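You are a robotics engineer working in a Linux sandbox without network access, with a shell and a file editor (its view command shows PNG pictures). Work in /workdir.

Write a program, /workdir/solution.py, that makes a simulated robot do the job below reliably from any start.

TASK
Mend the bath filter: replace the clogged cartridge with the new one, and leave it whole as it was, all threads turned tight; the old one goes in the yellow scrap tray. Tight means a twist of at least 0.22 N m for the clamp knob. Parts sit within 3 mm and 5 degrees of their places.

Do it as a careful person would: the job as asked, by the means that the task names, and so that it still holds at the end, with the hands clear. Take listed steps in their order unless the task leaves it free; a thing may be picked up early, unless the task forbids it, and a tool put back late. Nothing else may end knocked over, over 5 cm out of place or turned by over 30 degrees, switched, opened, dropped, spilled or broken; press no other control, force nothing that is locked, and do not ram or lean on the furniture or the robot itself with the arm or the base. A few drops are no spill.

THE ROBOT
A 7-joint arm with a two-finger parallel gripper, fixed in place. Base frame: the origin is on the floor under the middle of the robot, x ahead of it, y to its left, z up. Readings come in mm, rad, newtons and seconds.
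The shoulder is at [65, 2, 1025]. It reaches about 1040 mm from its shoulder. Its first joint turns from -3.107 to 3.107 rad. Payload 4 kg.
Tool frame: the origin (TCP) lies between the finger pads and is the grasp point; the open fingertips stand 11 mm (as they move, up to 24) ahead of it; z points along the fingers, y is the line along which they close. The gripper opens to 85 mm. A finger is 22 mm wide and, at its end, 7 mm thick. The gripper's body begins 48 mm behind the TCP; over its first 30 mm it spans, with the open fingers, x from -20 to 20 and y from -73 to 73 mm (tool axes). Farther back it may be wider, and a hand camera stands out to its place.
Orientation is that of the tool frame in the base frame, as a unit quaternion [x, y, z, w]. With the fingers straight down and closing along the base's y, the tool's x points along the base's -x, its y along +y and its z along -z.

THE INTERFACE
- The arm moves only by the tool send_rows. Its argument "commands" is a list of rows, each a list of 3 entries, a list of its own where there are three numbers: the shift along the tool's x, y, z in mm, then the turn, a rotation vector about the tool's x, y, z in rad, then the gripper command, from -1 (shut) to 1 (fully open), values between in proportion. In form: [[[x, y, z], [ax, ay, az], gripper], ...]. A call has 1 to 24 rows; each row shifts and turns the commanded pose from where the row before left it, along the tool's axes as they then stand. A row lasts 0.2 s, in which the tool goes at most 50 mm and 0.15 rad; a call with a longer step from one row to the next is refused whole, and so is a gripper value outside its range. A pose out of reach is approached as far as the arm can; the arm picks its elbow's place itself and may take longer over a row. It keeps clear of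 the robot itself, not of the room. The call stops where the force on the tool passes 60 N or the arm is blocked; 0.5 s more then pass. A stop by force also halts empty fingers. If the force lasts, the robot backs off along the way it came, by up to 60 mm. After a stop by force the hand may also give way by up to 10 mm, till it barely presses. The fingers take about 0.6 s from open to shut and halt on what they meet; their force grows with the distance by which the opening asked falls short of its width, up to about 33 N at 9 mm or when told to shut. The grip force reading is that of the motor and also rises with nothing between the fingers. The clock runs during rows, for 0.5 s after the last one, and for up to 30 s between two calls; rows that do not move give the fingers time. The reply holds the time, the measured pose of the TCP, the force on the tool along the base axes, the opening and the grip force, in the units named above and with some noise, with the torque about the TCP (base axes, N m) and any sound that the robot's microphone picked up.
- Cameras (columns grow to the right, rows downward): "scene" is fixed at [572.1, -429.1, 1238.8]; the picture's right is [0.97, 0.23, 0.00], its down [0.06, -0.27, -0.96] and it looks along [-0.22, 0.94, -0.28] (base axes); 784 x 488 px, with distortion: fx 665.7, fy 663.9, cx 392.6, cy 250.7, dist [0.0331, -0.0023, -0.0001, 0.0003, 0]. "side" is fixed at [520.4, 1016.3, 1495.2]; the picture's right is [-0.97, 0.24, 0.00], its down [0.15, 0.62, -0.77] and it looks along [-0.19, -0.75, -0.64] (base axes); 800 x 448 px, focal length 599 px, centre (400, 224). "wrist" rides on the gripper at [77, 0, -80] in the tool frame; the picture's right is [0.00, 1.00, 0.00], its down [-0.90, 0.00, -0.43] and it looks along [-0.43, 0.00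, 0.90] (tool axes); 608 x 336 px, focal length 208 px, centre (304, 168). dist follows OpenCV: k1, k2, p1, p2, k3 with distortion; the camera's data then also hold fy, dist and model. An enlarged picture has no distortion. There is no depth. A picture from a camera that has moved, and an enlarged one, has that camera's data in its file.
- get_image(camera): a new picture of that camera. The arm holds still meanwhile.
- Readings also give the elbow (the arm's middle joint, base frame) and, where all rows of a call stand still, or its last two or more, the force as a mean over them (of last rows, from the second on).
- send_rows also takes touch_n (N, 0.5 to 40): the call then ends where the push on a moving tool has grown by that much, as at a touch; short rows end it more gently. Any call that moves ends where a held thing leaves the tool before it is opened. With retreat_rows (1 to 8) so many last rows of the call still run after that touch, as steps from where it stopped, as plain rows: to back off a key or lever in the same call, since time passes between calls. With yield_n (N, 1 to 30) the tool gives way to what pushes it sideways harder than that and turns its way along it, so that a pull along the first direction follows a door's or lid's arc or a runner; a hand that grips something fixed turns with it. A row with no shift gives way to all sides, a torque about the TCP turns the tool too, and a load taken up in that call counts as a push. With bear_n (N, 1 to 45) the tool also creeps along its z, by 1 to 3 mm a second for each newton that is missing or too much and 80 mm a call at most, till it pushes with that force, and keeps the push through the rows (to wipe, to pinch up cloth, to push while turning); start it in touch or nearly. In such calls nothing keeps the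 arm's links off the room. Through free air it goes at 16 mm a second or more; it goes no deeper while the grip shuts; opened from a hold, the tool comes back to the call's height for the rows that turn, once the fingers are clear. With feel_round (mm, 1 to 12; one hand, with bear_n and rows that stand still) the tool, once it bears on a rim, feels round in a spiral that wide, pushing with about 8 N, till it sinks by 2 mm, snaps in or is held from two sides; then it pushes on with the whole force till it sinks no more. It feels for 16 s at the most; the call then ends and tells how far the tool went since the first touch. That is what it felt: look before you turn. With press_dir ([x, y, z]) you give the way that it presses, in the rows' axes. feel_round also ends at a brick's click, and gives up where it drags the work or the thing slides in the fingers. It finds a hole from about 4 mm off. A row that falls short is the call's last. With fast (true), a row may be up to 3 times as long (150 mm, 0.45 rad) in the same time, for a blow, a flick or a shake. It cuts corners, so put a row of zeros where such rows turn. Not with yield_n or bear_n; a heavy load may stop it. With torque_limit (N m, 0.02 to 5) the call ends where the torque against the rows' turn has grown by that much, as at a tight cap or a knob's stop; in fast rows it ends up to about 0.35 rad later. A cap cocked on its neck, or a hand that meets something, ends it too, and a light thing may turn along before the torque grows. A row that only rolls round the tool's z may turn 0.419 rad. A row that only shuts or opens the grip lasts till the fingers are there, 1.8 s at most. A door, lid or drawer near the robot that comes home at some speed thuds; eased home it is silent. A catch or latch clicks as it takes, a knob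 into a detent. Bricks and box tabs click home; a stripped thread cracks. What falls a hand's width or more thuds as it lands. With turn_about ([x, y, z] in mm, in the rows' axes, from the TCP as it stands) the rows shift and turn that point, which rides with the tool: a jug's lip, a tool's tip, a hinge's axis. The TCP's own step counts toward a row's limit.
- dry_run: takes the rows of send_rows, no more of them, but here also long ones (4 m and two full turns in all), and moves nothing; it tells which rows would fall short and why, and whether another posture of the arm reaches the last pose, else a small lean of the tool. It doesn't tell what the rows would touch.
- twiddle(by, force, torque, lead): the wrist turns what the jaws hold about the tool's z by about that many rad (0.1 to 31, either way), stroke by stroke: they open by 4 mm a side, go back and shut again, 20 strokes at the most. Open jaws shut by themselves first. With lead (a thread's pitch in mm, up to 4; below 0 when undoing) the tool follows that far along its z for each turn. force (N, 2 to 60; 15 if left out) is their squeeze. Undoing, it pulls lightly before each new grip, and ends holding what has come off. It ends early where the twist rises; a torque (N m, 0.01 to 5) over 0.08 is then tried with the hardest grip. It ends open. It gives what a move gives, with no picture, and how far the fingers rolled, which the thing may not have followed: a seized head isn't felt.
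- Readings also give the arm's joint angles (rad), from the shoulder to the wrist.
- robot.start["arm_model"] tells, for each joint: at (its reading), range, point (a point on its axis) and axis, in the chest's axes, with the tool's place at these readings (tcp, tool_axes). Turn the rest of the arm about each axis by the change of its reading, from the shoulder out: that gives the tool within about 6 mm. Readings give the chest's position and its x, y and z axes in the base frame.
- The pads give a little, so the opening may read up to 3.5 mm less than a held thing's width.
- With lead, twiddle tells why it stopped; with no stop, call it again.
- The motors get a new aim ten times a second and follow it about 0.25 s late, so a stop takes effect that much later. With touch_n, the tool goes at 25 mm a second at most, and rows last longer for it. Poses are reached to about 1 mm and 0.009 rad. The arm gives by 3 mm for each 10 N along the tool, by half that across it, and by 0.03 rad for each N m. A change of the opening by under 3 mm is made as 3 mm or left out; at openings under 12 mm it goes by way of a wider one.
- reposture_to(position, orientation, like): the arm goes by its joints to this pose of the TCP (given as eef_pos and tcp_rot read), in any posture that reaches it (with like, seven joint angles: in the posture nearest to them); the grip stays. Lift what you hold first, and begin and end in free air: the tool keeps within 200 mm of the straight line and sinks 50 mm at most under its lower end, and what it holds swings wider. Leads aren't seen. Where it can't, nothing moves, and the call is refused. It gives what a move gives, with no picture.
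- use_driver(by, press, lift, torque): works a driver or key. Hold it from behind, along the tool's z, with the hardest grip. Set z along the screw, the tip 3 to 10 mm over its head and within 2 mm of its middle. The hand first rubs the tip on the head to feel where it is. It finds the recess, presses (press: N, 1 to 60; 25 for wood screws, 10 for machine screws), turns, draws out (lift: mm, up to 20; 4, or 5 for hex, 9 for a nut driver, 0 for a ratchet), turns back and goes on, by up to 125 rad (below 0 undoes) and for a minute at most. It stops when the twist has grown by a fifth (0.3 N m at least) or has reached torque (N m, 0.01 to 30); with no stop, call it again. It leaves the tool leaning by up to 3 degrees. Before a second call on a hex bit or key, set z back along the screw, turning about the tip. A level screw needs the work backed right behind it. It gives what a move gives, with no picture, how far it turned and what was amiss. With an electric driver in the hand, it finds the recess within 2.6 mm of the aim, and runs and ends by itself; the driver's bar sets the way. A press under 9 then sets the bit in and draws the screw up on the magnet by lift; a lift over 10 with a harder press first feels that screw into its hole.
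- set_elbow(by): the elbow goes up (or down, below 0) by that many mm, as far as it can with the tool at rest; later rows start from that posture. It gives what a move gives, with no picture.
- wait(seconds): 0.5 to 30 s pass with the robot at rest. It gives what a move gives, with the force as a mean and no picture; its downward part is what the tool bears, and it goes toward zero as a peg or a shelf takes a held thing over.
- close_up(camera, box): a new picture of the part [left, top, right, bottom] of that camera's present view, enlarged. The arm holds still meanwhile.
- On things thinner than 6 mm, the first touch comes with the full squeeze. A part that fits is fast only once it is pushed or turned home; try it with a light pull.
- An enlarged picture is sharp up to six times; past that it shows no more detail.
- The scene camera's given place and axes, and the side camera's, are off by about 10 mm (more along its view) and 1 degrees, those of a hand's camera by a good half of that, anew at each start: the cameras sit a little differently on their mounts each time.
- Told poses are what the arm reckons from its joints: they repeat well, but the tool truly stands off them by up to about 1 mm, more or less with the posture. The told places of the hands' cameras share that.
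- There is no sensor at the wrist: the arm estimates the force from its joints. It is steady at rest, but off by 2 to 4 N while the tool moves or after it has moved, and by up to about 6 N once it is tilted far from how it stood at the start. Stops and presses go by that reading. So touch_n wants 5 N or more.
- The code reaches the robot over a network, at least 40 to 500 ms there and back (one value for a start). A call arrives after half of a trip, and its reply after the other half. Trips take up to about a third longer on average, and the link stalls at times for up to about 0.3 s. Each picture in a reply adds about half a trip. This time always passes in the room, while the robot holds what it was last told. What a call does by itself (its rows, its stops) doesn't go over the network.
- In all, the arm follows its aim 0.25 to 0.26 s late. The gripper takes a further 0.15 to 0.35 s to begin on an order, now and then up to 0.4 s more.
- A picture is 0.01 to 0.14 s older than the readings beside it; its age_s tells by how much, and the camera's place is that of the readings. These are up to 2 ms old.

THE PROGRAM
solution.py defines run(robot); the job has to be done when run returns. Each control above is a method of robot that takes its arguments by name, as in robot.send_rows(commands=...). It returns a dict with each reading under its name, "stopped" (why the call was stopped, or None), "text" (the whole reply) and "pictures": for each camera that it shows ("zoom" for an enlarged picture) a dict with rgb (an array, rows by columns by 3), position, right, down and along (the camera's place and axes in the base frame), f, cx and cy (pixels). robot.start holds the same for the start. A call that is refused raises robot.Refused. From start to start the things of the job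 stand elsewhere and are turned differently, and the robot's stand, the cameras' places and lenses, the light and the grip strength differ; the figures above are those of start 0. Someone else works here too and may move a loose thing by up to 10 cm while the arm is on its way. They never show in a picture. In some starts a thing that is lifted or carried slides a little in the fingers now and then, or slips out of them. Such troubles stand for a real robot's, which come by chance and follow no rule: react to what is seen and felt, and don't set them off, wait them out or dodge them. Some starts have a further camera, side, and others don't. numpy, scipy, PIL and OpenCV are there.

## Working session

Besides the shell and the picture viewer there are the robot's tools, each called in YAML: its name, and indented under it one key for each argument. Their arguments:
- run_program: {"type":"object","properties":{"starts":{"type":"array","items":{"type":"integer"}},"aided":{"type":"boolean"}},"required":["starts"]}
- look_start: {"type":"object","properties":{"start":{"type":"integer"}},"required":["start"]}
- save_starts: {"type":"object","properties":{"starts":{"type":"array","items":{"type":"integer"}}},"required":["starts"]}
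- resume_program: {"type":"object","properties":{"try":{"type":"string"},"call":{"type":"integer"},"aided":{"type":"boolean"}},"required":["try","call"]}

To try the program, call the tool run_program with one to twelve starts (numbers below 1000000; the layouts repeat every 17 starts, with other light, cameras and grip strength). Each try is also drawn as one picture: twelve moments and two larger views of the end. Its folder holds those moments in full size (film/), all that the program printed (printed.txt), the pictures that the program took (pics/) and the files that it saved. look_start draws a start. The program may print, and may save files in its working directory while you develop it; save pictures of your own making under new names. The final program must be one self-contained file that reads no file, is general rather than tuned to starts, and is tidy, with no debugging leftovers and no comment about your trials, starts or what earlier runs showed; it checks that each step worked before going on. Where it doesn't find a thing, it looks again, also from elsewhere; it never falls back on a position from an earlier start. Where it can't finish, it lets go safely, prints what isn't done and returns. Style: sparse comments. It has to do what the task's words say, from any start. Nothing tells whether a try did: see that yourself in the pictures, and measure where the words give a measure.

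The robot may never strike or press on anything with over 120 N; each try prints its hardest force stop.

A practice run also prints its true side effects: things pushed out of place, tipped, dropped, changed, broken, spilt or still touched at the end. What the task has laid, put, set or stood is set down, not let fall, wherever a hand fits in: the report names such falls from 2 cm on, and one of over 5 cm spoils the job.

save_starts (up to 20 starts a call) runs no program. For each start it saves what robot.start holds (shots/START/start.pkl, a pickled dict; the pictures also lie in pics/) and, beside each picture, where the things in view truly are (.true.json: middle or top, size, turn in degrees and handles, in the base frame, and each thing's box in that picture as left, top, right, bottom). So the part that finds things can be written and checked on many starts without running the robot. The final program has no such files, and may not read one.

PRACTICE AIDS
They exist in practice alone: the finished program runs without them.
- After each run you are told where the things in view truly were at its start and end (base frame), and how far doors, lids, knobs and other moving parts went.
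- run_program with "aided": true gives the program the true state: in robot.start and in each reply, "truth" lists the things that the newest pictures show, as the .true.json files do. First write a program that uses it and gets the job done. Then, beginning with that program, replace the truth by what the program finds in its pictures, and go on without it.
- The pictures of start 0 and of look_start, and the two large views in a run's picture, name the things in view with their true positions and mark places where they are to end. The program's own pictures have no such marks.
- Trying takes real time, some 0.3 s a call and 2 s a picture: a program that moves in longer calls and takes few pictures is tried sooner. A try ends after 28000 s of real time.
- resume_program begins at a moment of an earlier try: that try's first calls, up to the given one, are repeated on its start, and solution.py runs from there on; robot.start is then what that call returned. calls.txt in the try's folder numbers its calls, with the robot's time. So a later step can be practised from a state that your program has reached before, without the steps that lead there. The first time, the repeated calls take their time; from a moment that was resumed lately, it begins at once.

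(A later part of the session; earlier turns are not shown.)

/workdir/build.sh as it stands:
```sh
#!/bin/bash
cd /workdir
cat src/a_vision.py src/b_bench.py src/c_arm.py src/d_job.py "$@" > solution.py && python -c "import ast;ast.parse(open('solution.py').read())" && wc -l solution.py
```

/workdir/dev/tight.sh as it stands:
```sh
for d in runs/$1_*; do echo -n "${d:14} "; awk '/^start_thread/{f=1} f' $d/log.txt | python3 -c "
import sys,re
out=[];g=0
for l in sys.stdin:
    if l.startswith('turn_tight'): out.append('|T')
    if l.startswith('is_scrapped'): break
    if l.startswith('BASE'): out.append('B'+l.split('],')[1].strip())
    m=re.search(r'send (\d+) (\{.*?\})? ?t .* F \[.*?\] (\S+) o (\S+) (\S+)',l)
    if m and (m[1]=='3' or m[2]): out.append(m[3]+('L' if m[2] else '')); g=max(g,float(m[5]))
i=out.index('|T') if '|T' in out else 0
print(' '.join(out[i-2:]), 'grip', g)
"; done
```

run_program:
  starts: [1306,720,9212,714]
  aided: true

```text
start 1306: the program ran to its end; ended at 762 s after 550 calls; force stops 0; side effects: none; picture: runs/044_start1306/film.png
truly, at the start (base frame, mm): new cartridge middle [758.0, 262.0, 810.0], turned -86.0 degrees; filter bowl middle [566.0, 382.0, 862.0], turned -45.0 degrees; clamp knob middle [566.0, 382.0, 941.0], turned -45.0 degrees; clogged cartridge middle [566.0, 382.0, 854.0], turned -45.0 degrees; yellow scrap tray top [362.0, 562.0, 764.0], turned -39.0 degrees
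truly, at the end (base frame, mm): new cartridge middle [564.0, 383.0, 854.0], turned -74.0 degrees; filter bowl middle [566.0, 383.0, 862.0], turned -48.0 degrees; clamp knob middle [565.0, 383.0, 941.0], turned -72.0 degrees; clogged cartridge middle [363.0, 566.0, 814.0], turned -19.0 degrees; yellow scrap tray top [362.0, 562.0, 764.0], turned -39.0 degrees; filter base middle [565.0, 383.0, 850.0], turned -53.0 degrees; yellow scrap tray middle [362.0, 562.0, 777.0], turned -39.0 degrees
Mishap: stopped in row 4: the held thing left the tool; the commanded pose is now the measured one.
The filter is mended.

start 720: the program ran to its end; ended at 690 s after 477 calls; force stops 0; side effects: none; picture: runs/044_start720/film.png
truly, at the start (base frame, mm): new cartridge middle [502.0, 143.0, 810.0], turned -145.0 degrees; filter bowl middle [424.0, 311.0, 862.0], turned -45.0 degrees; clamp knob middle [424.0, 311.0, 941.0], turned -45.0 degrees; clogged cartridge middle [424.0, 311.0, 854.0], turned -45.0 degrees; yellow scrap tray top [246.0, 440.0, 764.0], turned -30.0 degrees; yellow scrap tray middle [246.0, 440.0, 777.0], turned -30.0 degrees; filter base middle [424.0, 311.0, 850.0], turned -45.0 degrees
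truly, at the end (base frame, mm): new cartridge middle [424.0, 311.0, 854.0], turned -127.0 degrees; filter bowl middle [424.0, 312.0, 862.0], turned -49.0 degrees; clamp knob middle [424.0, 312.0, 941.0], turned -60.0 degrees; clogged cartridge middle [244.0, 442.0, 814.0], turned -17.0 degrees; yellow scrap tray top [246.0, 441.0, 764.0], turned -30.0 degrees; filter base middle [424.0, 312.0, 850.0], turned -49.0 degrees; yellow scrap tray middle [246.0, 441.0, 777.0], turned -30.0 degrees
The filter is mended.

start 9212: the program ran to its end; ended at 725 s after 502 calls; force stops 0; side effects: none; picture: runs/044_start9212/film.png
truly, at the start (base frame, mm): new cartridge middle [668.0, 141.0, 810.0], turned -95.0 degrees; filter bowl middle [530.0, 276.0, 862.0], turned -45.0 degrees; clamp knob middle [530.0, 276.0, 941.0], turned -45.0 degrees; clogged cartridge middle [530.0, 276.0, 854.0], turned -45.0 degrees; yellow scrap tray top [308.0, 417.0, 764.0], turned -56.0 degrees; yellow scrap tray middle [308.0, 417.0, 777.0], turned -56.0 degrees
truly, at the end (base frame, mm): new cartridge middle [529.0, 277.0, 854.0], turned -78.0 degrees; filter bowl middle [529.0, 277.0, 862.0], turned -45.0 degrees; clamp knob middle [529.0, 277.0, 941.0], turned -73.0 degrees; clogged cartridge middle [302.0, 411.0, 814.0], turned -15.0 degrees; yellow scrap tray top [308.0, 417.0, 764.0], turned -56.0 degrees; filter base middle [529.0, 277.0, 850.0], turned -49.0 degrees; yellow scrap tray middle [308.0, 417.0, 777.0], turned -56.0 degrees
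Mishap: the new cartridge slipped out.
The filter is mended.

start 714: the program ran to its end; ended at 628 s after 483 calls; force stops 0; side effects: none; picture: runs/044_start714/film.png
truly, at the start (base frame, mm): new cartridge middle [600.0, 331.0, 810.0], turned 74.0 degrees; filter bowl middle [495.0, 453.0, 862.0], turned -45.0 degrees; clamp knob middle [495.0, 453.0, 941.0], turned -45.0 degrees; clogged cartridge middle [495.0, 453.0, 854.0], turned -45.0 degrees; yellow scrap tray top [259.0, 563.0, 764.0], turned -41.0 degrees
truly, at the end (base frame, mm): new cartridge middle [496.0, 454.0, 854.0], turned 89.0 degrees; filter bowl middle [496.0, 454.0, 862.0], turned -46.0 degrees; clamp knob middle [496.0, 453.0, 941.0], turned -52.0 degrees; clogged cartridge middle [254.0, 560.0, 814.0], turned -20.0 degrees; yellow scrap tray top [259.0, 563.0, 764.0], turned -41.0 degrees; filter base middle [496.0, 453.0, 850.0], turned -45.0 degrees; yellow scrap tray middle [259.0, 563.0, 777.0], turned -41.0 degrees
The filter is mended.
```

```bash
cd /workdir; ./build.sh; bash dev/tight.sh 044; awk '/^turn_tight/{f=1} f' runs/044_start1306/log.txt | grep "send\|BASE\|inspect" | cut -c1-170 | head -50
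```

```text
1348 solution.py
1306 -0.06L -0.52L |T B-46.0) -0.01 0.33 B-47.0) B-47.0) 0.11 B-48.0) 0.2 B-49.0) B-51.0) 0.75 B-51.0) B-52.0) 0.54 0.82 B-53.0) 0.88 -0.36 grip 45.2
714 0.35L -0.27L |T B-45.0) 0.73 0.86 1.31 0.82 0.12 grip 44.4
720 0.04L 0.02L |T 0.29 0.69 B-46.0) 0.43 B-47.0) 0.33 B-48.0) 0.79 B-49.0) 0.67 0.0 grip 43.5
9212 -0.09L -0.47L |T -0.11 -0.04 B-46.0) 0.58 B-47.0) 0.38 0.91 B-48.0) 0.79 B-48.0) B-49.0) -0.19 grip 41.2
   #507 send 1  t 720.0 [565.3, 382.0, 955.3] F [-2.6, -2.2, -1.8] 0.05 o 57.6 0.1 j [0.5, 0.9, -0.6, 0.8, 0.4, 1.5, -1.3] 
   #508 send 6  t 722.7 [565.3, 381.3, 955.4] F [-2.8, 0.2, -1.0] 0.02 o 57.6 0.0 j [0.4, 1.0, -0.9, 0.8, 0.7, 1.6, 0.7] 
 -> inspect clamp knob P[565.1, 381.7, 955.0]/0.2 ERR [0.0, -0.3, 1.0] tilt 0 yaw -40.0 m0.96c0.97 m0.96c0.97 m1.00c1.00
   #510 send 1  t 723.9 [565.2, 382.8, 956.5] F [-2.0, -0.1, -1.8] -0.16 o 57.6 0.0 j [0.4, 1.0, -0.9, 0.8, 0.7, 1.6, 0.7] 
   #511 send 1  t 724.8 [565.1, 381.1, 957.4] F [-0.6, 0.4, -2.5] -0.13 o 57.6 0.0 j [0.4, 1.0, -0.9, 0.8, 0.7, 1.6, 0.7] 
   #512 send 1  t 726.5 [565.2, 381.4, 956.9] F [3.7, 1.0, -0.3] -0.12 o 40.8 44.1 j [0.4, 1.0, -0.9, 0.8, 0.7, 1.6, 0.7] 
BASE ([565.0, 381.0, 850.0], -46.0)
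   #513 send 3  t 727.8 [564.9, 380.7, 956.9] F [2.7, -1.2, -1.2] -0.01 o 40.8 44.9 j [0.4, 1.0, -0.9, 0.8, 0.7, 1.6, 0.6] 
 -> inspect clamp knob P[564.9, 380.5, 954.9]/0.6 ERR [-0.3, -0.5, 0.9] tilt 0 yaw -44.0 m0.96c0.97 m1.00c1.00 m0.97c1.00
   #516 send 3  t 729.7 [564.6, 379.8, 956.6] F [-0.6, -1.4, -0.5] 0.33 o 40.8 44.8 j [0.4, 1.0, -0.9, 0.8, 0.7, 1.6, 0.5] 
BASE ([565.0, 381.0, 850.0], -47.0)
 -> inspect clamp knob P[564.5, 380.1, 954.8]/0.6 ERR [-0.6, -0.9, 0.8] tilt 0 yaw -49.0 m1.00c1.00 m0.97c1.00 m0.97c1.00
BASE ([564.0, 381.0, 850.0], -47.0)
   #519 send 3  t 731.5 [564.2, 380.1, 956.3] F [1.7, -1.6, 0.1] 0.11 o 40.8 44.7 j [0.4, 1.0, -0.9, 0.8, 0.7, 1.6, 0.4] 
 -> inspect clamp knob P[563.9, 380.6, 955.0]/0.2 ERR [-0.2, -0.4, 1.0] tilt 0 yaw -54.0 m0.97c1.00 m0.97c1.00 m0.99c1.00
BASE ([564.0, 382.0, 850.0], -48.0)
   #522 send 3  t 733.4 [563.8, 381.5, 956.0] F [0.5, -2.6, 0.9] 0.2 o 40.8 44.9 j [0.4, 1.0, -0.9, 0.8, 0.7, 1.6, 0.3] 
BASE ([564.0, 383.0, 850.0], -49.0)
 -> inspect clamp knob P[563.6, 381.9, 954.9]/0.3 ERR [-0.4, -1.1, 0.9] tilt 0 yaw -58.0 m0.97c1.00 m0.99c1.00 m0.98c1.00
BASE ([564.0, 383.0, 850.0], -51.0)
   #525 send 3  t 735.2 [564.1, 382.0, 955.9] F [-1.8, 1.9, 0.5] 0.75 o 40.8 45.2 j [0.4, 1.0, -0.9, 0.8, 0.7, 1.6, 0.3] 
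BASE ([565.0, 383.0, 850.0], -51.0)
 -> inspect clamp knob P[564.2, 382.0, 954.7]/0.4 ERR [-0.9, -1.0, 0.7] tilt 0 yaw -63.0 m0.99c1.00 m0.98c1.00 m0.99c1.00
BASE ([565.0, 383.0, 850.0], -52.0)
   #528 send 3  t 737.1 [564.6, 381.9, 955.9] F [-3.1, 1.2, 0.6] 0.54 o 40.8 44.9 j [0.4, 1.0, -0.9, 0.8, 0.7, 1.6, 0.2] 
 -> inspect clamp knob P[564.1, 382.4, 955.0]/0.3 ERR [-0.9, -0.5, 1.0] tilt 0 yaw -68.0 m0.98c1.00 m0.99c1.00 m0.95c1.00
   #531 send 3  t 739.7 [564.4, 381.7, 956.0] F [-1.6, -0.4, -0.9] 0.82 o 41.2 44.8 j [0.4, 1.0, -0.8, 0.8, 0.7, 1.6, 0.1] 
BASE ([565.0, 383.0, 850.0], -53.0)
 -> inspect clamp knob P[564.3, 382.5, 954.9]/0.2 ERR [-0.7, -0.6, 0.9] tilt 0 yaw -71.0 m0.99c1.00 m0.95c1.00 m0.93c1.00
   #534 send 3  t 741.5 [564.4, 382.0, 956.2] F [-0.7, -0.3, -2.6] 0.88 o 41.6 44.3 j [0.4, 1.0, -0.8, 0.8, 0.7, 1.6, 0.0] 
 -> inspect clamp knob P[564.7, 382.5, 955.1]/0.1 ERR [-0.3, -0.5, 1.1] tilt 0 yaw -71.0 m0.95c1.00 m0.93c1.00 m0.97c1.00
   #537 send 1  t 744.1 [564.8, 381.3, 956.4] F [-1.2, -0.4, 1.6] -0.1 o 63.6 0.1 j [0.4, 1.0, -0.8, 0.8, 0.6, 1.6, -0.0] 
   #538 send 3  t 745.4 [564.1, 381.4, 996.8] F [-2.0, -0.2, -1.5] -0.36 o 63.6 0.1 j [0.4, 1.0, -0.8, 0.7, 0.6, 1.7, 0.0] 
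 -> inspect clamp knob P[564.8, 382.8, 955.0]/0.3 ERR [-0.1, -0.1, 1.0] tilt 0 yaw -72.0 m0.93c1.00 m0.97c1.00 m1.00c1.00
   #540 send 8  t 748.0 [342.3, 526.3, 1130.8] F [-3.4, -2.0, 3.4] -0.17 o 63.6 0.0 j [0.6, 0.6, -1.0, 1.1, 0.6, 1.4, -0.3] 
   #541 send 1  t 748.9 [342.6, 526.2, 1130.0] F [-2.8, -1.5, 2.6] -0.2 o 63.6 0.1 j [0.6, 0.6, -1.0, 1.1, 0.6, 1.3, -0.3] 
   #543 send 1  t 753.1 [342.6, 526.4, 1130.8] F [-0.4, 0.3, -1.0] -0.12 o 63.6 0.0 j [1.1, 0.4, -0.0, 1.1, 0.0, 1.2, 0.0] 
   #544 send 1  t 754.4 [342.8, 526.3, 1130.7] F [-0.5, 0.1, -0.8] -0.11 o 85.2 0.1 j [1.1, 0.4, -0.0, 1.1, 0.0, 1.2, 0.0] 
 -> inspect clogged cartridge P[362.2, 566.1, 866.7]/0.4 ERR [-0.7, 0.4, 2.7] tilt 0 yaw -19.0 m0.97c1.00 m1.00c1.00 m1.00c1.00
   #547 send 7  t 758.2 [531.9, 357.5, 1131.0] F [0.0, 0.8, 1.0] -0.13 o 85.2 0.0 j [0.7, 0.4, 0.1, 1.1, -0.1, 1.2, 0.0] 
   #548 send 1  t 759.0 [533.6, 357.9, 1131.7] F [-1.6, 1.1, 0.7] -0.14 o 85.2 0.1 j [0.7, 0.4, 0.1, 1.1, -0.1, 1.3, 0.0] 
   #550 send 1  t 761.8 [532.5, 358.3, 1131.0] F [-1.3, -0.3, -0.6] -0.16 o 85.2 0.1 j [0.7, 0.4, 0.1, 1.1, -0.0, 1.2, 0.0] 
```

```bash
cd /workdir; ls; cat build.sh; wc -l src/*.py; cmp solution.py /tmp/solution_043.py && echo same
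```

```text
build.sh
dev
ls_starts.py
pics
runs
shots
solution.py
src
start0
#!/bin/bash
cd /workdir
cat src/a_vision.py src/b_bench.py src/c_arm.py src/d_job.py "$@" > solution.py && python -c "import ast;ast.parse(open('solution.py').read())" && wc -l solution.py
  418 src/a_vision.py
  157 src/b_bench.py
  170 src/c_arm.py
  603 src/d_job.py
 1348 total
same
```

```bash
cd /workdir; cat src/d_job.py
```

```text
# ---------------------------------------------------------------- the job

PITCH = 1.25
FLAT = np.pi / 12       # the knob is gripped this far round from a lobe, and from there every 30 degrees
ANY_TILT = tuple(np.arange(0.3, 3, 0.3))
CAUTIONS = (45, 7), (20, 7), (0, 7), (0, 0)     # the height given to unknown things, and the margin kept from all


def station(point):
    """A pose from which the wrist camera overlooks the bench round the point."""
    azimuth = bearing(point)
    out = np.clip(apart(point, SHOULDER) - 40, 400, 650)
    return within_reach(Pose(SHOULDER * [1, 1, 0] + out * heading(azimuth) + (point[2] + 370) * UP, aim(azimuth, 0.36)))


def grasp(part, spin, lean):
    """The tool's pose in the part's frame, with the pads on the part's axis."""
    R = aim(spin, lean)
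    return Pose(-(part.grip - 4 * abs(np.sin(lean))) * UP - (fingertip(part.width) - 8) * R[:, 2], R)


def opening_for(part):
    return min(1.5 * part.width, 85)


def hand_round(part):
    return np.vstack([hand_points(opening_for(part)), hand_points(part.width)])


def rests(part, hold):
    """Poses over the origin in which the held part can be let go, the most upright first."""
    tool, hand = hold.inverse(), hand_round(part)
    hinge = unit(tool.R[:, 1] * [1, 1, 0])
    for tilt in part.rests:
        turns = [turn(side * tilt * hinge) for side in (1, -1)]
        R = min(turns, key=lambda R: R[2] @ tool.axis)
        pose = Pose(part.height / 2 * R[:, 2] * [1, 1, 0] + part.rise(tilt) * UP, R)
        if (pose @ tool).at(hand)[:, 2].min() > 2:
            yield pose


def upright(pose):
    return Pose(pose.p, swing(pose.axis, UP) @ pose.R)


class Job:
    def __init__(self, robot):
        self.arm, self.bench = Arm(robot), None
        self.held = None                      # the part in the fingers
        self.hold = self.first_hold = None    # its pose in the tool's frame, now and when it was gripped
        self.blocked = []                     # grasps that came to nothing
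        self.troubles = Mishap, robot.Refused

    # ------------------------------------------------------------ finding things

    def sight_knob(self, camera, near=None):
        """The knob on the filter, as this camera sees it, and the close-up that shows it."""
        wide = self.arm.look(camera)
        for guess in red_patches(wide):
            if has_blue_under(wide, guess) if near is None else np.linalg.norm(guess - near) < 100:
                view = self.arm.look(camera, wide.box(guess, 34))
                for top in red_patches(view):
                    pose, merit = verified(KNOB, Pose(top), view, (100, 0.01))
                    agrees = np.linalg.norm(pose.p - guess) < 0.3 * np.linalg.norm(pose.p - view.camera.p)
                    if merit > 0.6 and agrees and apart(pose.p, SHOULDER) < 900:
                        return pose, view
        return None, None

    def find_filter(self):
        arm = self.arm
        level = max(arm.pose.p[2], 1130) - 370
        for azimuth in (None, 0.2, 0.8, 1.4, -0.4, -1.0):
            if azimuth is not None:
                arm.reposture(station(SHOULDER * [1, 1, 0] + 500 * heading(azimuth) + level * UP))
            for camera in arm.cameras:
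                knob, _ = self.sight_knob(camera)
                if knob:
                    arm.reposture(station(np.r_[knob.p[:2], max(knob.p[2] - KNOB_TOP, level - 30)]))
                    knob, _ = self.sight_knob('wrist', knob.p)
                if knob:
                    return knob
        raise Mishap('the filter is nowhere to be seen')

    def calibrate(self):
        """Views of the knob from all round give both its place and how the wrist camera sits."""
        knob = self.find_filter()
        self.arm.balance_colours()
        views, tops = [], []
        for lean, roll, height in ((0.4, 0, 110), (0, 0, 60), (0, 2, 35), (0, -2, 35), (0, 0, 35)):
            self.arm.move(within_reach(Pose(knob.p + height * UP, aim(bearing(knob.p), lean, roll))))
            seen, view = self.sight_knob('wrist', knob.p)
            if seen and np.linalg.norm(seen.p - knob.p) < 40:
                views.append(view)
                tops.append(seen.p)
                A = np.block([[np.eye(3), -v.told.R] for v in views] + [[np.zeros((3, 3)), 0.15 * np.eye(3)]])
                knob = Pose(np.linalg.lstsq(A, np.r_[np.ravel(tops), 0, 0, 0], rcond=None)[0][:3], seen.R)
        self.arm.move(within_reach(self.arm.pose.shifted(100 * UP)))
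        if len(views) < 4:
            raise Mishap('the knob was lost from sight')
        knob, share, mount = refine(KNOB, upright(knob), views, (20, 0.003), (12, 10, 8, 5, 3, 1.5, 1, 1), True)
        if share < 0.8:
            raise Mishap('the views of the knob disagree')
        self.arm.mount, self.bench = mount, Bench(knob.p - KNOB_TOP * UP)

    def survey(self):
        bench, trays = self.bench, []
        across = heading(bearing(bench.foot) + np.pi / 2)
        for side in (0, 230, -230):
            self.travel(station(bench.foot + side * across))
            view = self.arm.look()
            bench.note(view)
            trays.append(bench.find_tray(view, bench.foot, 550))
        bench.tray = max(trays, key=lambda found: found[1])[0]
        if not bench.tray:
            self.locate_tray(bench.foot, 550)
        self.locate(NEW, bench.foot, 450)
        bench.clear_away(NEW)

    def inspect(self, part, guess):
        """The part's exact pose if it is still about where it was, else None."""
        view = self.arm.close_up(part.middle(guess), part.height / 2 + 20)
        pose, merit = verified(part, guess, view, (10, 0.03))
        return pose if merit else None

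    def spot(self, part, near, radius, tilts):
        bench, reach = self.bench, part.height / 2 + 20
        floors = bench.z + np.array(FLOORS[part])
        guess, _ = search(part, self.arm.look(), near, radius, floors, tilts, bench.bears)
        if not guess:
            return None
        view = self.arm.close_up(part.middle(guess), reach + 10)
        pose, merit = search(part, view, part.middle(guess), reach, floors, part.rests, bench.bears)
        if merit < 0.65:
            leaning, better = search(part, view, part.middle(guess), reach, floors, ANY_TILT, bench.bears)
            if better > max(merit + 0.15, 0.5) and abs(leaning.axis[2]) < 0.98:
                return leaning
        return upright(pose) if pose and pose.tilt < 0.15 else pose

    def look_round(self, near):
        """Go to one station after another, giving the place that each overlooks."""
        near = np.r_[near[:2], self.bench.z]
        for place in [near] + [near + 200 * heading(bearing(near) + a) for a in (1.6, -1.6, 3.1, 0)]:
            self.travel(station(place))
            if not self.held:
                self.arm.grip(85)
            yield place

    def locate(self, part, near, radius=300):
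        for tilts in (part.rests, part.rests + ANY_TILT):
            for place in self.look_round(near):
                pose = self.spot(part, place, radius, tilts)
                if pose:
                    return self.bench.record(part, pose)
        raise Mishap(f'the {part.name} is nowhere to be seen')

    def locate_tray(self, near, radius=200):
        for _ in self.look_round(near):
            tray, _ = self.bench.find_tray(self.arm.look(), near, radius)
            if tray:
                self.bench.tray = tray
                return
        raise Mishap('the scrap tray is nowhere to be seen')

    # ------------------------------------------------------------ getting about

    def gap(self, tools, body, relief):
        points = np.concatenate([tool.at(body) for tool in tools])
        return np.min(points[:, 2] - self.bench.lookup(relief, points))

    def route(self, goal):
        """Up, across and down to the goal, no higher than it takes; None if there is no way."""
        start, body, over_all = self.arm.pose, hand_points(self.arm.opening), self.bench.z + STUD_TOP + 20
        if self.held:
            body, over_all = np.vstack([body, self.hold.at(self.held.hull())]), over_all + self.held.height
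        relief = np.maximum(grown(self.bench.relief(self.held), 20), self.bench.z + 25)
        first, last = (min(self.gap([end], body, relief) - 1, 10) for end in (start, goal))
        for z in min(max(start.p[2], goal.p[2]), over_all) + np.arange(0, 300, 15):
            up, down = climb(start, z), climb(goal, z)[::-1]
            across = [within_reach(pose) for pose in path(up[-1], down[0], 100, 0.4)[:-1] if excess(pose) > 0]
            way = [*up, *across, *down, goal]
            legs = zip([start, *way], way, [first] * len(up) + [10] * (len(across) + 1) + [last] * len(down))
            if all(self.gap(path(p, q, 15, 0.2), body, relief) >= need for p, q, need in legs):
                return way

    def travel(self, goal):
        """Go to a goal high over the bench, and take up the usual posture there."""
        with suppress(Mishap):
            self.arm.move(*self.route(goal) or [])
        if self.arm.pose.p[2] < self.bench.z + 280:
            raise Mishap('there is no clear way up')
        self.arm.reposture(goal)

    def follow(self, way, force=12):
        """Go along the way, its last leg gently."""
        self.arm.move(*way[:-1])
        if self.arm.touch(way[-1], force):
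            raise Mishap('something is in the way')

    def plan(self, part, tools, rise, cautions=CAUTIONS[:1]):
        """The first of these tool poses that is clear and within reach, and the way to a point above it."""
        hand = hand_round(part)
        for clutter, margin in cautions:
            relief = grown(self.bench.relief(part, clutter), margin)
            for tool in tools:
                over = tool.shifted(rise * UP)
                if excess(over) < 0 and abs(roll_of(tool)) < 2.7 and self.gap([tool], hand, relief) > 1.5:
                    way = self.route(over)
                    if way and self.arm.can_follow([*way, tool]):
                        return tool, way
        raise Mishap(f'the hand has no room for the {part.name}')

    # ------------------------------------------------------------ picking up

    def upright_grasps(self, part, pose, roll):
        first = FLAT if part is KNOB else bearing(pose.p) - yaw_of(pose.R)
        over_stud = Pose(self.bench.foot + (STUD_TOP + part.height + 15) * UP)
        for lean in np.arange(0, 0.8, 0.06):
            if excess(over_stud @ grasp(part, bearing(over_stud.p), lean)) < (0 if part is KNOB else -5):
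                for spin in first + np.arange(12) * np.pi / 6:
                    tool = self.off_floor(part, pose, spin, lean)
                    if tool:
                        yield abs(roll_of(tool) - roll) + (30 if part is KNOB else 4) * lean, tool

    def toppled_grasps(self, part, pose):
        """Grasps that share the turn to a more upright rest between picking up and setting down."""
        skyward = np.arctan2(pose.R[2, 1], pose.R[2, 0])
        spins = skyward + np.array([0, np.pi]) if 0.8 < pose.tilt < 2.85 else FLAT + np.arange(12) * np.pi / 6
        for spin in spins:
            for lean in np.linspace(-1, 1, 63) * (np.pi if part is KNOB else 1.75):
                tool = self.off_floor(part, pose, spin, lean)
                rest = tool and next(rests(part, tool.inverse() @ pose), None)
                if rest:
                    last = rest @ pose.inverse() @ tool
                    leaning = (np.pi - tool.tilt) ** 2 + (np.pi - last.tilt) ** 2
                    stretch = max(excess(tool.shifted(part.height * UP)), 0)
                    yield 3 * rest.tilt + leaning + 0.1 * abs(roll_of(tool)) + 0.02 * stretch, tool

    def off_floor(self, part, pose, spin, lean):
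        """The grasp, raised a little if the fingers would touch what the part rests on; None if that won't do."""
        tool = pose @ grasp(part, spin, lean)
        floor = max(self.bench.z, pose.p[2] - part.rise(pose.tilt))
        lack = floor + 2.5 - tool.at(hand_round(part))[:, 2].min()
        if lack < 8 and not any(tool.is_near(other, 15, 0.35) for other in self.blocked):
            return tool.shifted(max(lack, 0) * UP)

    def grasps(self, part, pose, roll):
        """Tool poses that hold the part, the handiest first, and last those from which something hides it."""
        if pose.tilt < 0.15:
            rated = self.upright_grasps(part, pose, roll)
        else:
            ends = [pose] + [part.reversed(pose)] * part.reversible
            rated = [entry for end in ends for entry in self.toppled_grasps(part, end)]
        relief = grown(self.bench.relief(part, 0), 8)

        def hidden(tool):
            sight = np.linspace(tool.at(self.arm.eye.p) + 40 * UP, part.middle(pose), 30)[:24]
            return np.any(sight[:, 2] < self.bench.lookup(relief, sight))

        return [tool for _, tool in sorted(rated, key=lambda entry: (hidden(entry[1]), entry[0]))]

    def approach(self, part, roll=0.0):
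        """Bring the open fingers round the part, making sure on the way that it is still there."""
        arm, pose = self.arm, self.bench.poses[part]
        arm.grip(opening_for(part))
        rise = 32 if pose.tilt < 0.15 else part.radius + 45
        tool, way = self.plan(part, self.grasps(part, pose, roll), rise, CAUTIONS)
        self.follow(way)
        for height, descend in ((rise, False), (0, True), (0, False)):
            seen = self.inspect(part, pose)
            if not seen or np.linalg.norm(seen.p - pose.p) > (12 if height else 5):
                self.blocked.append(tool)
                raise Mishap(f'the {part.name} is not where it was')
            tool, pose = tool.shifted(seen.p - pose.p), seen
            self.bench.record(part, pose)
            if not descend:
                arm.settle(tool.shifted(height * UP))
            elif arm.touch(tool, 8):
                self.blocked.append(tool)
                raise Mishap(f'the fingers met something by the {part.name}')

    def holds(self, part):
        return abs(self.arm.opening - part.width) < 6 and self.arm.reading['gripper_force'] > 5

    def shut_on(self, part):
        self.arm.grip(0)
        if not self.holds(part):
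            raise Mishap(f'the fingers missed the {part.name}')

    def raise_clear(self):
        pose = self.arm.pose @ self.hold
        rise = self.bench.z + STUD_TOP + 12 + self.held.height - pose.p[2]
        self.arm.move(self.arm.pose.shifted(np.clip(rise, 0, 200 if self.bench.on_stud(pose) else 25) * UP), step=15)

    def lift(self, part):
        pose = self.bench.poses[part]
        if part.reversible and np.linalg.norm(pose.p - self.arm.pose.p) > part.height / 2:
            pose = self.bench.poses[part] = part.reversed(pose)
        self.held, self.hold = part, self.arm.pose.inverse() @ pose
        self.check_hold()
        self.first_hold = self.hold
        self.raise_clear()
        self.secure()

    def secure(self):
        """Put the part back if it has slid so far that it may fall."""
        part, origin = self.held, self.bench.poses[self.held]
        self.check_hold()
        if np.linalg.norm(self.hold.p - self.first_hold.p) > part.grip - 1 and apart(origin.p, self.arm.pose.p) < 60:
            if self.bench.on_stud(origin):
                self.lower_over_stud(origin, 0)
                self.release()
            else:
                self.set_down(origin)
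            raise Mishap(f'the {part.name} slid in the fingers')

    def check_hold(self):
        """See how the part now sits in the fingers; returns its pose."""
        part, guess = self.held, self.arm.pose @ self.hold
        if not self.holds(part):
            raise Mishap(f'the {part.name} slipped out')
        view = self.arm.close_up(part.middle(guess), part.height / 2 + 20)
        fits = [verified(part, guess.shifted(-slide * UP), view, (8, 0.08)) for slide in (0, 6, 12)]
        pose, merit = max(fits, key=lambda fit: fit[1])
        if merit:
            self.hold = self.arm.pose.inverse() @ pose
        return self.arm.pose @ self.hold

    def take(self, part):
        """Get the part into a grip that is fit for the job, standing it up first if need be."""
        for _ in range(6):
            if not self.held:
                self.approach(part)
                self.shut_on(part)
                self.lift(part)
            lean = np.pi - self.hold.tilt
            if self.bench.poses[part].tilt < 0.15 and (part is not KNOB or lean < 0.12):
                return
            self.park()
            self.travel(station(self.bench.foot))
        raise Mishap(f'there is no good grip on the {part.name}')

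    # ------------------------------------------------------------ putting down

    def carry(self, spots, rise, poses=None, roll=0.0):
        """Carry the held part to above the first spot that will do, and return the pose that it is to have there."""
        part, held, tools = self.held, self.hold.inverse(), []
        for pose in poses or [Pose(part.height * UP)]:
            for spot in spots:
                first = roll - roll_of(pose.shifted(spot) @ held)
                tools += [Pose(spot, turn((first + extra) * UP)) @ pose @ held
                          for extra in sorted(np.arange(-2.5, 2.6, 0.5), key=abs)]
        tool, way = self.plan(part, tools, rise)
        goal = tool @ self.hold
        while way[0].p[2] > self.arm.pose.p[2] + 20:
            self.arm.move(way.pop(0))
            self.secure()
        self.follow(way)
        return goal

    def tool_for(self, goal, height):
        now = self.arm.pose @ self.hold
        return Pose(goal.p + height * UP, swing(now.axis, goal.axis) @ now.R) @ self.hold.inverse()

    def line_up(self, goal, height):
        """Lower the held part to that height over the goal, correcting for how it sits in the fingers."""
        self.arm.settle(self.tool_for(goal, self.check_hold().p[2] - goal.p[2]))
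        if (self.arm.pose @ self.hold).p[2] - goal.p[2] > height + 4:
            self.follow([self.tool_for(goal, height)], 8)
            self.check_hold()
            self.arm.settle(self.tool_for(goal, height))

    def touch_down(self, goal, allowed):
        """Lower the held part till it bears; True if that is at the goal's height."""
        for _ in range(2):
            self.arm.touch(self.tool_for(goal, -6), 6)
            if self.check_hold().p[2] - goal.p[2] < allowed:
                return True
            if self.arm.reading['force'][2] > 4:
                break
        return False

    def release(self):
        part = self.held
        self.bench.poses[part] = self.arm.pose @ self.hold
        self.held = None
        self.open_and_withdraw(part)

    def open_and_withdraw(self, part):
        self.arm.grip(opening_for(part))
        self.arm.move(within_reach(self.arm.pose.shifted(40 * UP)), step=20)
        pose = self.inspect(part, self.bench.poses[part])
        if not pose:
            raise Mishap(f'the {part.name} did not stay put')
        self.bench.record(part, pose)

    def set_down(self, goal):
        self.line_up(goal, 12)
        if not self.touch_down(goal, 5):
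            raise Mishap(f'something is in the way of the {self.held.name}')
        self.release()

    def park(self):
        part = self.held
        self.set_down(self.carry(list(self.bench.free_spots(part)), 35, list(rests(part, self.hold))))

    def lower_over_stud(self, goal, short):
        """Lower the held part from above the stud till it is at most that far short of the goal."""
        self.line_up(goal, 26)
        if not self.touch_down(goal, short + 3.5):
            self.arm.send([[STILL, STILL, -1]] * 2, bear_n=8, feel_round=5, press_dir=(-self.arm.pose.R[2]).tolist())
            if self.check_hold().p[2] - goal.p[2] > short + 3.5:
                raise Mishap(f'the {self.held.name} did not go home')

    def bring_to_stud(self, roll=0.0, short=0.0):
        above = self.carry([self.bench.foot + (STUD_TOP + 15) * UP], 0, roll=roll)
        self.lower_over_stud(Pose(self.bench.seat(self.held).p, above.R), short)

    def put_aside(self, part):
        self.take(part)
        self.park()

    def fit(self, part):
        self.take(part)
        self.bring_to_stud()
        self.release()
        if not self.bench.is_seated(part):
            raise Mishap(f'the {part.name} does not sit right')

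    def is_scrapped(self, part):
        bench = self.bench
        if self.held or bench.on_stud(bench.poses[part]):
            return False
        self.locate_tray(bench.tray.p)
        if not self.inspect(part, bench.poses[part]):
            self.locate(part, bench.poses[part].p)
        return bench.in_tray(part)

    def scrap(self, part):
        bench = self.bench
        for _ in range(3):
            if self.is_scrapped(part):
                return
            self.take(part)
            goal = self.carry([bench.tray.p + 4 * UP], TRAY_TOP + 25)
            tray, _ = bench.find_tray(self.arm.look(), bench.tray.p, 150)
            if not tray or apart(tray.p, bench.tray.p) > 20:
                self.locate_tray(bench.tray.p)
                goal = self.carry([bench.tray.p + 4 * UP], TRAY_TOP + 25)
            self.set_down(goal)
        raise Mishap(f'the {part.name} is not in the tray')

    # ------------------------------------------------------------ the knob's thread

    def knob_is_on(self):
        return not self.held and self.bench.on_stud(self.bench.poses[KNOB])

    def seize_knob(self, roll):
        """Roll back round the knob and grip two of its flats; gives its height over its seat."""
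        arm = self.arm
        arm.grip(opening_for(KNOB) - 6)
        for angle in (roll, 0):
            arm.roll(roll_of(arm.pose) - angle)
            knob = self.inspect(KNOB, self.bench.poses[KNOB])
            if knob:
                break
        if not knob or not self.bench.on_stud(knob):
            raise Mishap('the knob is not on the stud')
        knob = upright(knob)
        self.bench.record(KNOB, knob)
        spin = bearing(knob.p) + roll - yaw_of(knob.R)
        arm.settle(knob @ grasp(KNOB, spin - wrap(spin - FLAT, np.pi / 6), 0))
        self.shut_on(KNOB)
        return knob.p[2] - self.bench.seat(KNOB).p[2]

    def knob_is_free(self):
        """A light pull, which is undone if the thread holds."""
        z = self.arm.pose.p[2]
        self.arm.shift(-5)
        if self.arm.pose.p[2] - z > 3 and self.arm.reading['force'][2] > -4:
            return True
        self.arm.shift(5)
        return False

    def undo_knob(self):
        self.approach(KNOB, -np.pi / 2)
        for _ in range(30):
            risen = self.seize_knob(-np.pi / 2)
            self.arm.roll(-np.pi)
            self.arm.shift(-PITCH / 2)
            if risen > 3 and self.knob_is_free():
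                self.bench.poses[KNOB] = self.bench.poses[KNOB].shifted(5 * UP)
                return self.lift(KNOB)
        raise Mishap('the knob does not come off')

    def start_thread(self):
        arm = self.arm
        self.bring_to_stud(roll=2, short=6.5)
        for _ in range(3):
            stud = arm.pose.inverse() @ upright(arm.pose @ self.hold)
            arm.roll(roll_of(arm.pose) + 2, 0.14, stud, bear_n=6)
            arm.shift(-2.5)
            if not self.knob_is_free():
                self.bench.poses[KNOB], self.held = self.check_hold(), None
                return
            arm.roll(-4, 0.14, stud)
            self.touch_down(self.bench.seat(KNOB), 10)
        raise Mishap('the thread does not take')

    def run_down(self):
        for _ in range(30):
            proud = self.seize_knob(np.pi / 2)
            if self.arm.roll(np.pi, 0.4 if proud > 2 else 0.06, torque_limit=0.45) and proud < 2:
                return
        raise Mishap('the knob does not go home')

    def turn_tight(self):
        """Turn on in small steps; True once the twist has stayed high, or the knob lags behind the pads' full grip."""
        arm, hard_steps = self.arm, 0
        self.seize_knob(1.0)
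        gripped = arm.pose.inverse() @ self.bench.poses[KNOB]
        for _ in range(20):
            arm.roll(0.09, 0.035)
            hard_steps += arm.reading['wrist_torque'][2] > 0.35
            expected = arm.pose @ gripped
            knob = self.inspect(KNOB, expected) or expected
            if hard_steps == 4 or wrap(yaw_of(knob.R @ expected.R.T), np.pi / 3) > 0.13:
                self.bench.poses[KNOB] = knob
                return True
        return False

    def remove_knob(self, knob):
        if self.knob_is_on():
            self.undo_knob()
        self.put_aside(knob)

    def refit_knob(self, knob):
        if self.knob_is_on():
            self.approach(knob, np.pi / 2)
        else:
            self.take(knob)
            self.start_thread()
        self.run_down()
        if not any(self.turn_tight() for _ in range(3)):
            raise Mishap('the knob still turns freely')
        self.open_and_withdraw(knob)
        if not self.bench.is_seated(knob):
            raise Mishap('the knob does not sit right')

    # ------------------------------------------------------------ the whole

    def recover(self, part):
        """After a mishap: get clear, and find the part again unless it is still in the fingers."""
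        if self.held and self.holds(self.held):
            self.bench.avoid(self.arm.pose.p)
            return self.raise_clear()
        lost, self.held = self.held, None
        self.arm.grip(opening_for(part))
        self.locate(part, self.arm.pose.p if lost else self.bench.poses[part].p)

    def persist(self, step, *parts):
        """Try a step again and again; True once it is done."""
        for tries in range(10):
            try:
                if tries and parts:
                    self.recover(*parts)
                step(*parts)
                return True
            except self.troubles as mishap:
                print(f'Mishap: {mishap}.')
        return False

    def stand_back(self):
        """Set down whatever is still held, and take the hand out of the way."""
        arm = self.arm
        with suppress(*self.troubles):
            if self.held:
                self.park()
        with suppress(*self.troubles):
            if self.held and self.holds(self.held):
                arm.touch(arm.pose.shifted((self.bench.z - arm.pose.p[2]) * UP), 6)
            self.held = None
            arm.grip(max(arm.opening + 15, 60))
            self.travel(station(self.bench.foot))


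def run(robot):
    job = Job(robot)
    steps = [('finding the filter', job.calibrate),
             ('finding the tray and the new cartridge', job.survey),
             ('taking the knob off', job.remove_knob, KNOB),
             ('taking the bowl off', job.put_aside, BOWL),
             ('scrapping the clogged cartridge', job.scrap, OLD),
             ('fitting the new cartridge', job.fit, NEW),
             ('fitting the bowl', job.fit, BOWL),
             ('screwing the knob on tight', job.refit_knob, KNOB),
             ('checking the scrap tray', job.scrap, OLD)]
    while steps and job.persist(*steps[0][1:]):
        steps.pop(0)
    if job.bench:
        job.stand_back()
    print('Not done: ' + ', '.join(step[0] for step in steps) if steps else 'The filter is mended.')
```

```bash
cd /workdir; cat src/c_arm.py
```

```text
# ---------------------------------------------------------------- the arm

SHOULDER = np.array([65.0, 2.0, 1025.0])
WRIST, REACH = 310, 716     # from the TCP back to the wrist, and from there to the shoulder
FLIP = np.diag([1.0, -1.0, -1.0])
STILL = [0, 0, 0]
KNUCKLE_TINT = np.array([1.04, 0.98, 0.98])


class Mishap(Exception):
    """A step went wrong; it may be tried again."""


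def aim(azimuth, lean=0.0, roll=0.0):
    """Fingers down and leaning towards the azimuth, where the camera also is unless rolled away."""
    return turn(azimuth * UP) @ turn([0, -lean, 0]) @ turn(roll * UP) @ FLIP


def bearing(p):
    return np.arctan2(p[1] - SHOULDER[1], p[0] - SHOULDER[0])


def yaw_of(R):
    _, _, z, w = Rotation.from_matrix(R).as_quat()
    return wrap(2 * np.arctan2(z, w))


def roll_of(tool):
    return wrap(yaw_of(tool.R @ FLIP) - bearing(tool.p))


def excess(tool):
    """How far the pose lies outside the arm's reach, seen from above."""
    wrist = tool.p - WRIST * tool.axis - SHOULDER
    return np.hypot(*wrist[:2]) - np.sqrt(max(REACH ** 2 - wrist[2] ** 2, 0))


def within_reach(tool):
    return tool.shifted(-max(excess(tool), 0) * heading(bearing(tool.p - WRIST * tool.axis)))


def climb(tool, z):
    """Waypoints up to that height: straight up as far as the arm reaches, then drawing in."""
    wrist, rise = tool.p - WRIST * tool.axis - SHOULDER, max(z - tool.p[2], 0)
    headroom = np.sqrt(max(REACH ** 2 - wrist[:2] @ wrist[:2], 0)) - wrist[2]
    top = within_reach(tool.shifted(rise * UP))
    return [tool.shifted(headroom * UP), top] if 25 < headroom < rise - 25 else [top]


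def path(start, goal, step, spin):
    """Poses along a straight line, turning the way round that keeps the last joint off its stop."""
    change = goal.R @ start.R.T
    yaw = roll_of(goal) - roll_of(start) + wrap(bearing(goal.p) - bearing(start.p))
    yaw += wrap(yaw_of(change) - yaw)
    lean = Rotation.from_matrix(turn(-yaw * UP) @ change).as_rotvec()
    count = int(max(np.linalg.norm(goal.p - start.p) / step, np.hypot(yaw, np.linalg.norm(lean)) / spin)) + 1
    return [Pose(start.p + t * (goal.p - start.p), turn(t * yaw * UP) @ turn(t * lean) @ start.R)
            for t in np.linspace(0, 1, count + 1)[1:]]


@lru_cache(maxsize=16)
def hand_points(opening):
    """Points on the gripper, its camera and the wrist, in the tool's frame."""
    def box(*spans):
        axes = [np.linspace(low, high, int(abs(high - low) / 16) + 2) for low, high in spans]
        return np.stack(np.meshgrid(*axes), -1).reshape(-1, 3)

    half, tip = opening / 2, fingertip(opening)
    finger = [box((-11, 11), (half, half + 8), (tip - 30, tip)), box((-16, 16), (half, half + 32), (-48, tip - 40))]
    ring = heading(np.linspace(0, 2 * np.pi, 12, endpoint=False))
    return np.vstack([*finger, *(points * [1, -1, 1] for points in finger),
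                      box((-20, 20), (-73, 73), (-78, -48)), box((-62, 100), (-20, 20), (-112, -78)),
                      box((0, 85), (-45, 45), (-160, -145)), *(46 * ring - z * UP for z in range(110, 370, 25))])


class Arm:
    def __init__(self, robot):
        self.robot, self.reading, self.command = robot, robot.start, 1.0
        self.cameras = robot.start['pictures']
        self.eye = self.pose.inverse() @ camera_of(self.cameras['wrist'])
        self.mount, self.gains = np.zeros(6), np.ones(3)

    @property
    def pose(self):
        return Pose(self.reading['eef_pos'], Rotation.from_quat(self.reading['tcp_rot']).as_matrix())

    @property
    def opening(self):
        return self.reading['opening']

    def look(self, camera='wrist', box=None):
        reply = self.robot.close_up(camera=camera, box=box) if box else self.robot.get_image(camera=camera)
        picture = reply['pictures']['zoom' if box else camera]
        return View(picture, self.mount, self.gains, self.pose, self.opening) if camera == 'wrist' else View(picture)

    def balance_colours(self):
        """Take out the wrist camera's colour cast, going by the open gripper's grey knuckles in its picture."""
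        rgb = self.look().rgb / self.gains
        columns = abs(abs(np.linspace(-1, 1, rgb.shape[1])) - 0.56) < 0.12
        gains = (KNUCKLE_TINT / rgb[-len(rgb) // 7:, columns].mean((0, 1))) ** 0.8
        self.gains = gains / gains.min()

    def close_up(self, point, radius):
        lens = Lens((self.pose @ self.eye).nudged(self.mount), self.cameras['wrist'])
        return self.look('wrist', lens.box(point, radius))

    def send(self, rows, **limits):
        """Run the rows; True if one of the given limits ended them."""
        for i in range(0, len(rows), 24):
            self.reading = self.robot.send_rows(commands=rows[i:i + 24], **limits)
            why = self.reading['stopped']
            if why and (not limits or 'left the tool' in why):
                raise Mishap(why)
            if why:
                return True
        return False

    def row(self, change):
        return [change.p.tolist(), Rotation.from_matrix(change.R).as_rotvec().tolist(), self.command]

    def rows(self, goals, step, spin):
        poses = [self.pose]
        for goal in goals:
            poses += path(poses[-1], goal, step, spin)
        return [self.row(a.inverse() @ b) for a, b in zip(poses, poses[1:])]

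    def can_follow(self, goals):
        try:
            return 'would fall short' not in self.robot.dry_run(commands=self.rows(goals, 150, 0.5))
        except self.robot.Refused:
            return False

    def move(self, *goals, step=40):
        for goal in goals:
            if not self.pose.is_near(goal, 0.5, 0.005):
                self.send(self.rows([goal], step, 0.14))
            if not self.pose.is_near(goal, 12, 0.1):
                raise Mishap('the arm fell short')

    def settle(self, goal):
        for _ in range(2):
            self.move(goal, step=15)

    def touch(self, goal, force):
        """Move gently; True if something pushed back on the way."""
        return self.send(self.rows([goal], 20, 0.1), touch_n=force)

    def reposture(self, goal):
        like = [float(bearing(goal.p)), 0.36, 0, 1.2, 0, 1.22, 0]
        with suppress(self.robot.Refused):
            self.reading = self.robot.reposture_to(
                position=goal.p.tolist(), orientation=Rotation.from_matrix(goal.R).as_quat().tolist(), like=like)
        self.move(goal)

    def grip(self, opening):
        command = min(opening, 85) / 42.5 - 1
        if command != self.command:
            self.command = command
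            self.send([[STILL, STILL, command]])

    def shift(self, z):
        self.send([[[0, 0, z], STILL, self.command], [STILL, STILL, self.command], [STILL, STILL, self.command]])

    def roll(self, angle, rate=0.4, about=Pose(STILL, FLIP), **limits):
        """Turn clockwise, seen from above, round the z of a frame that rides with the tool."""
        count = int(abs(angle) / rate) + 1
        step = about @ Pose(STILL, turn(-angle / count * UP)) @ about.inverse()
        return self.send([self.row(step)] * count, **limits)
```

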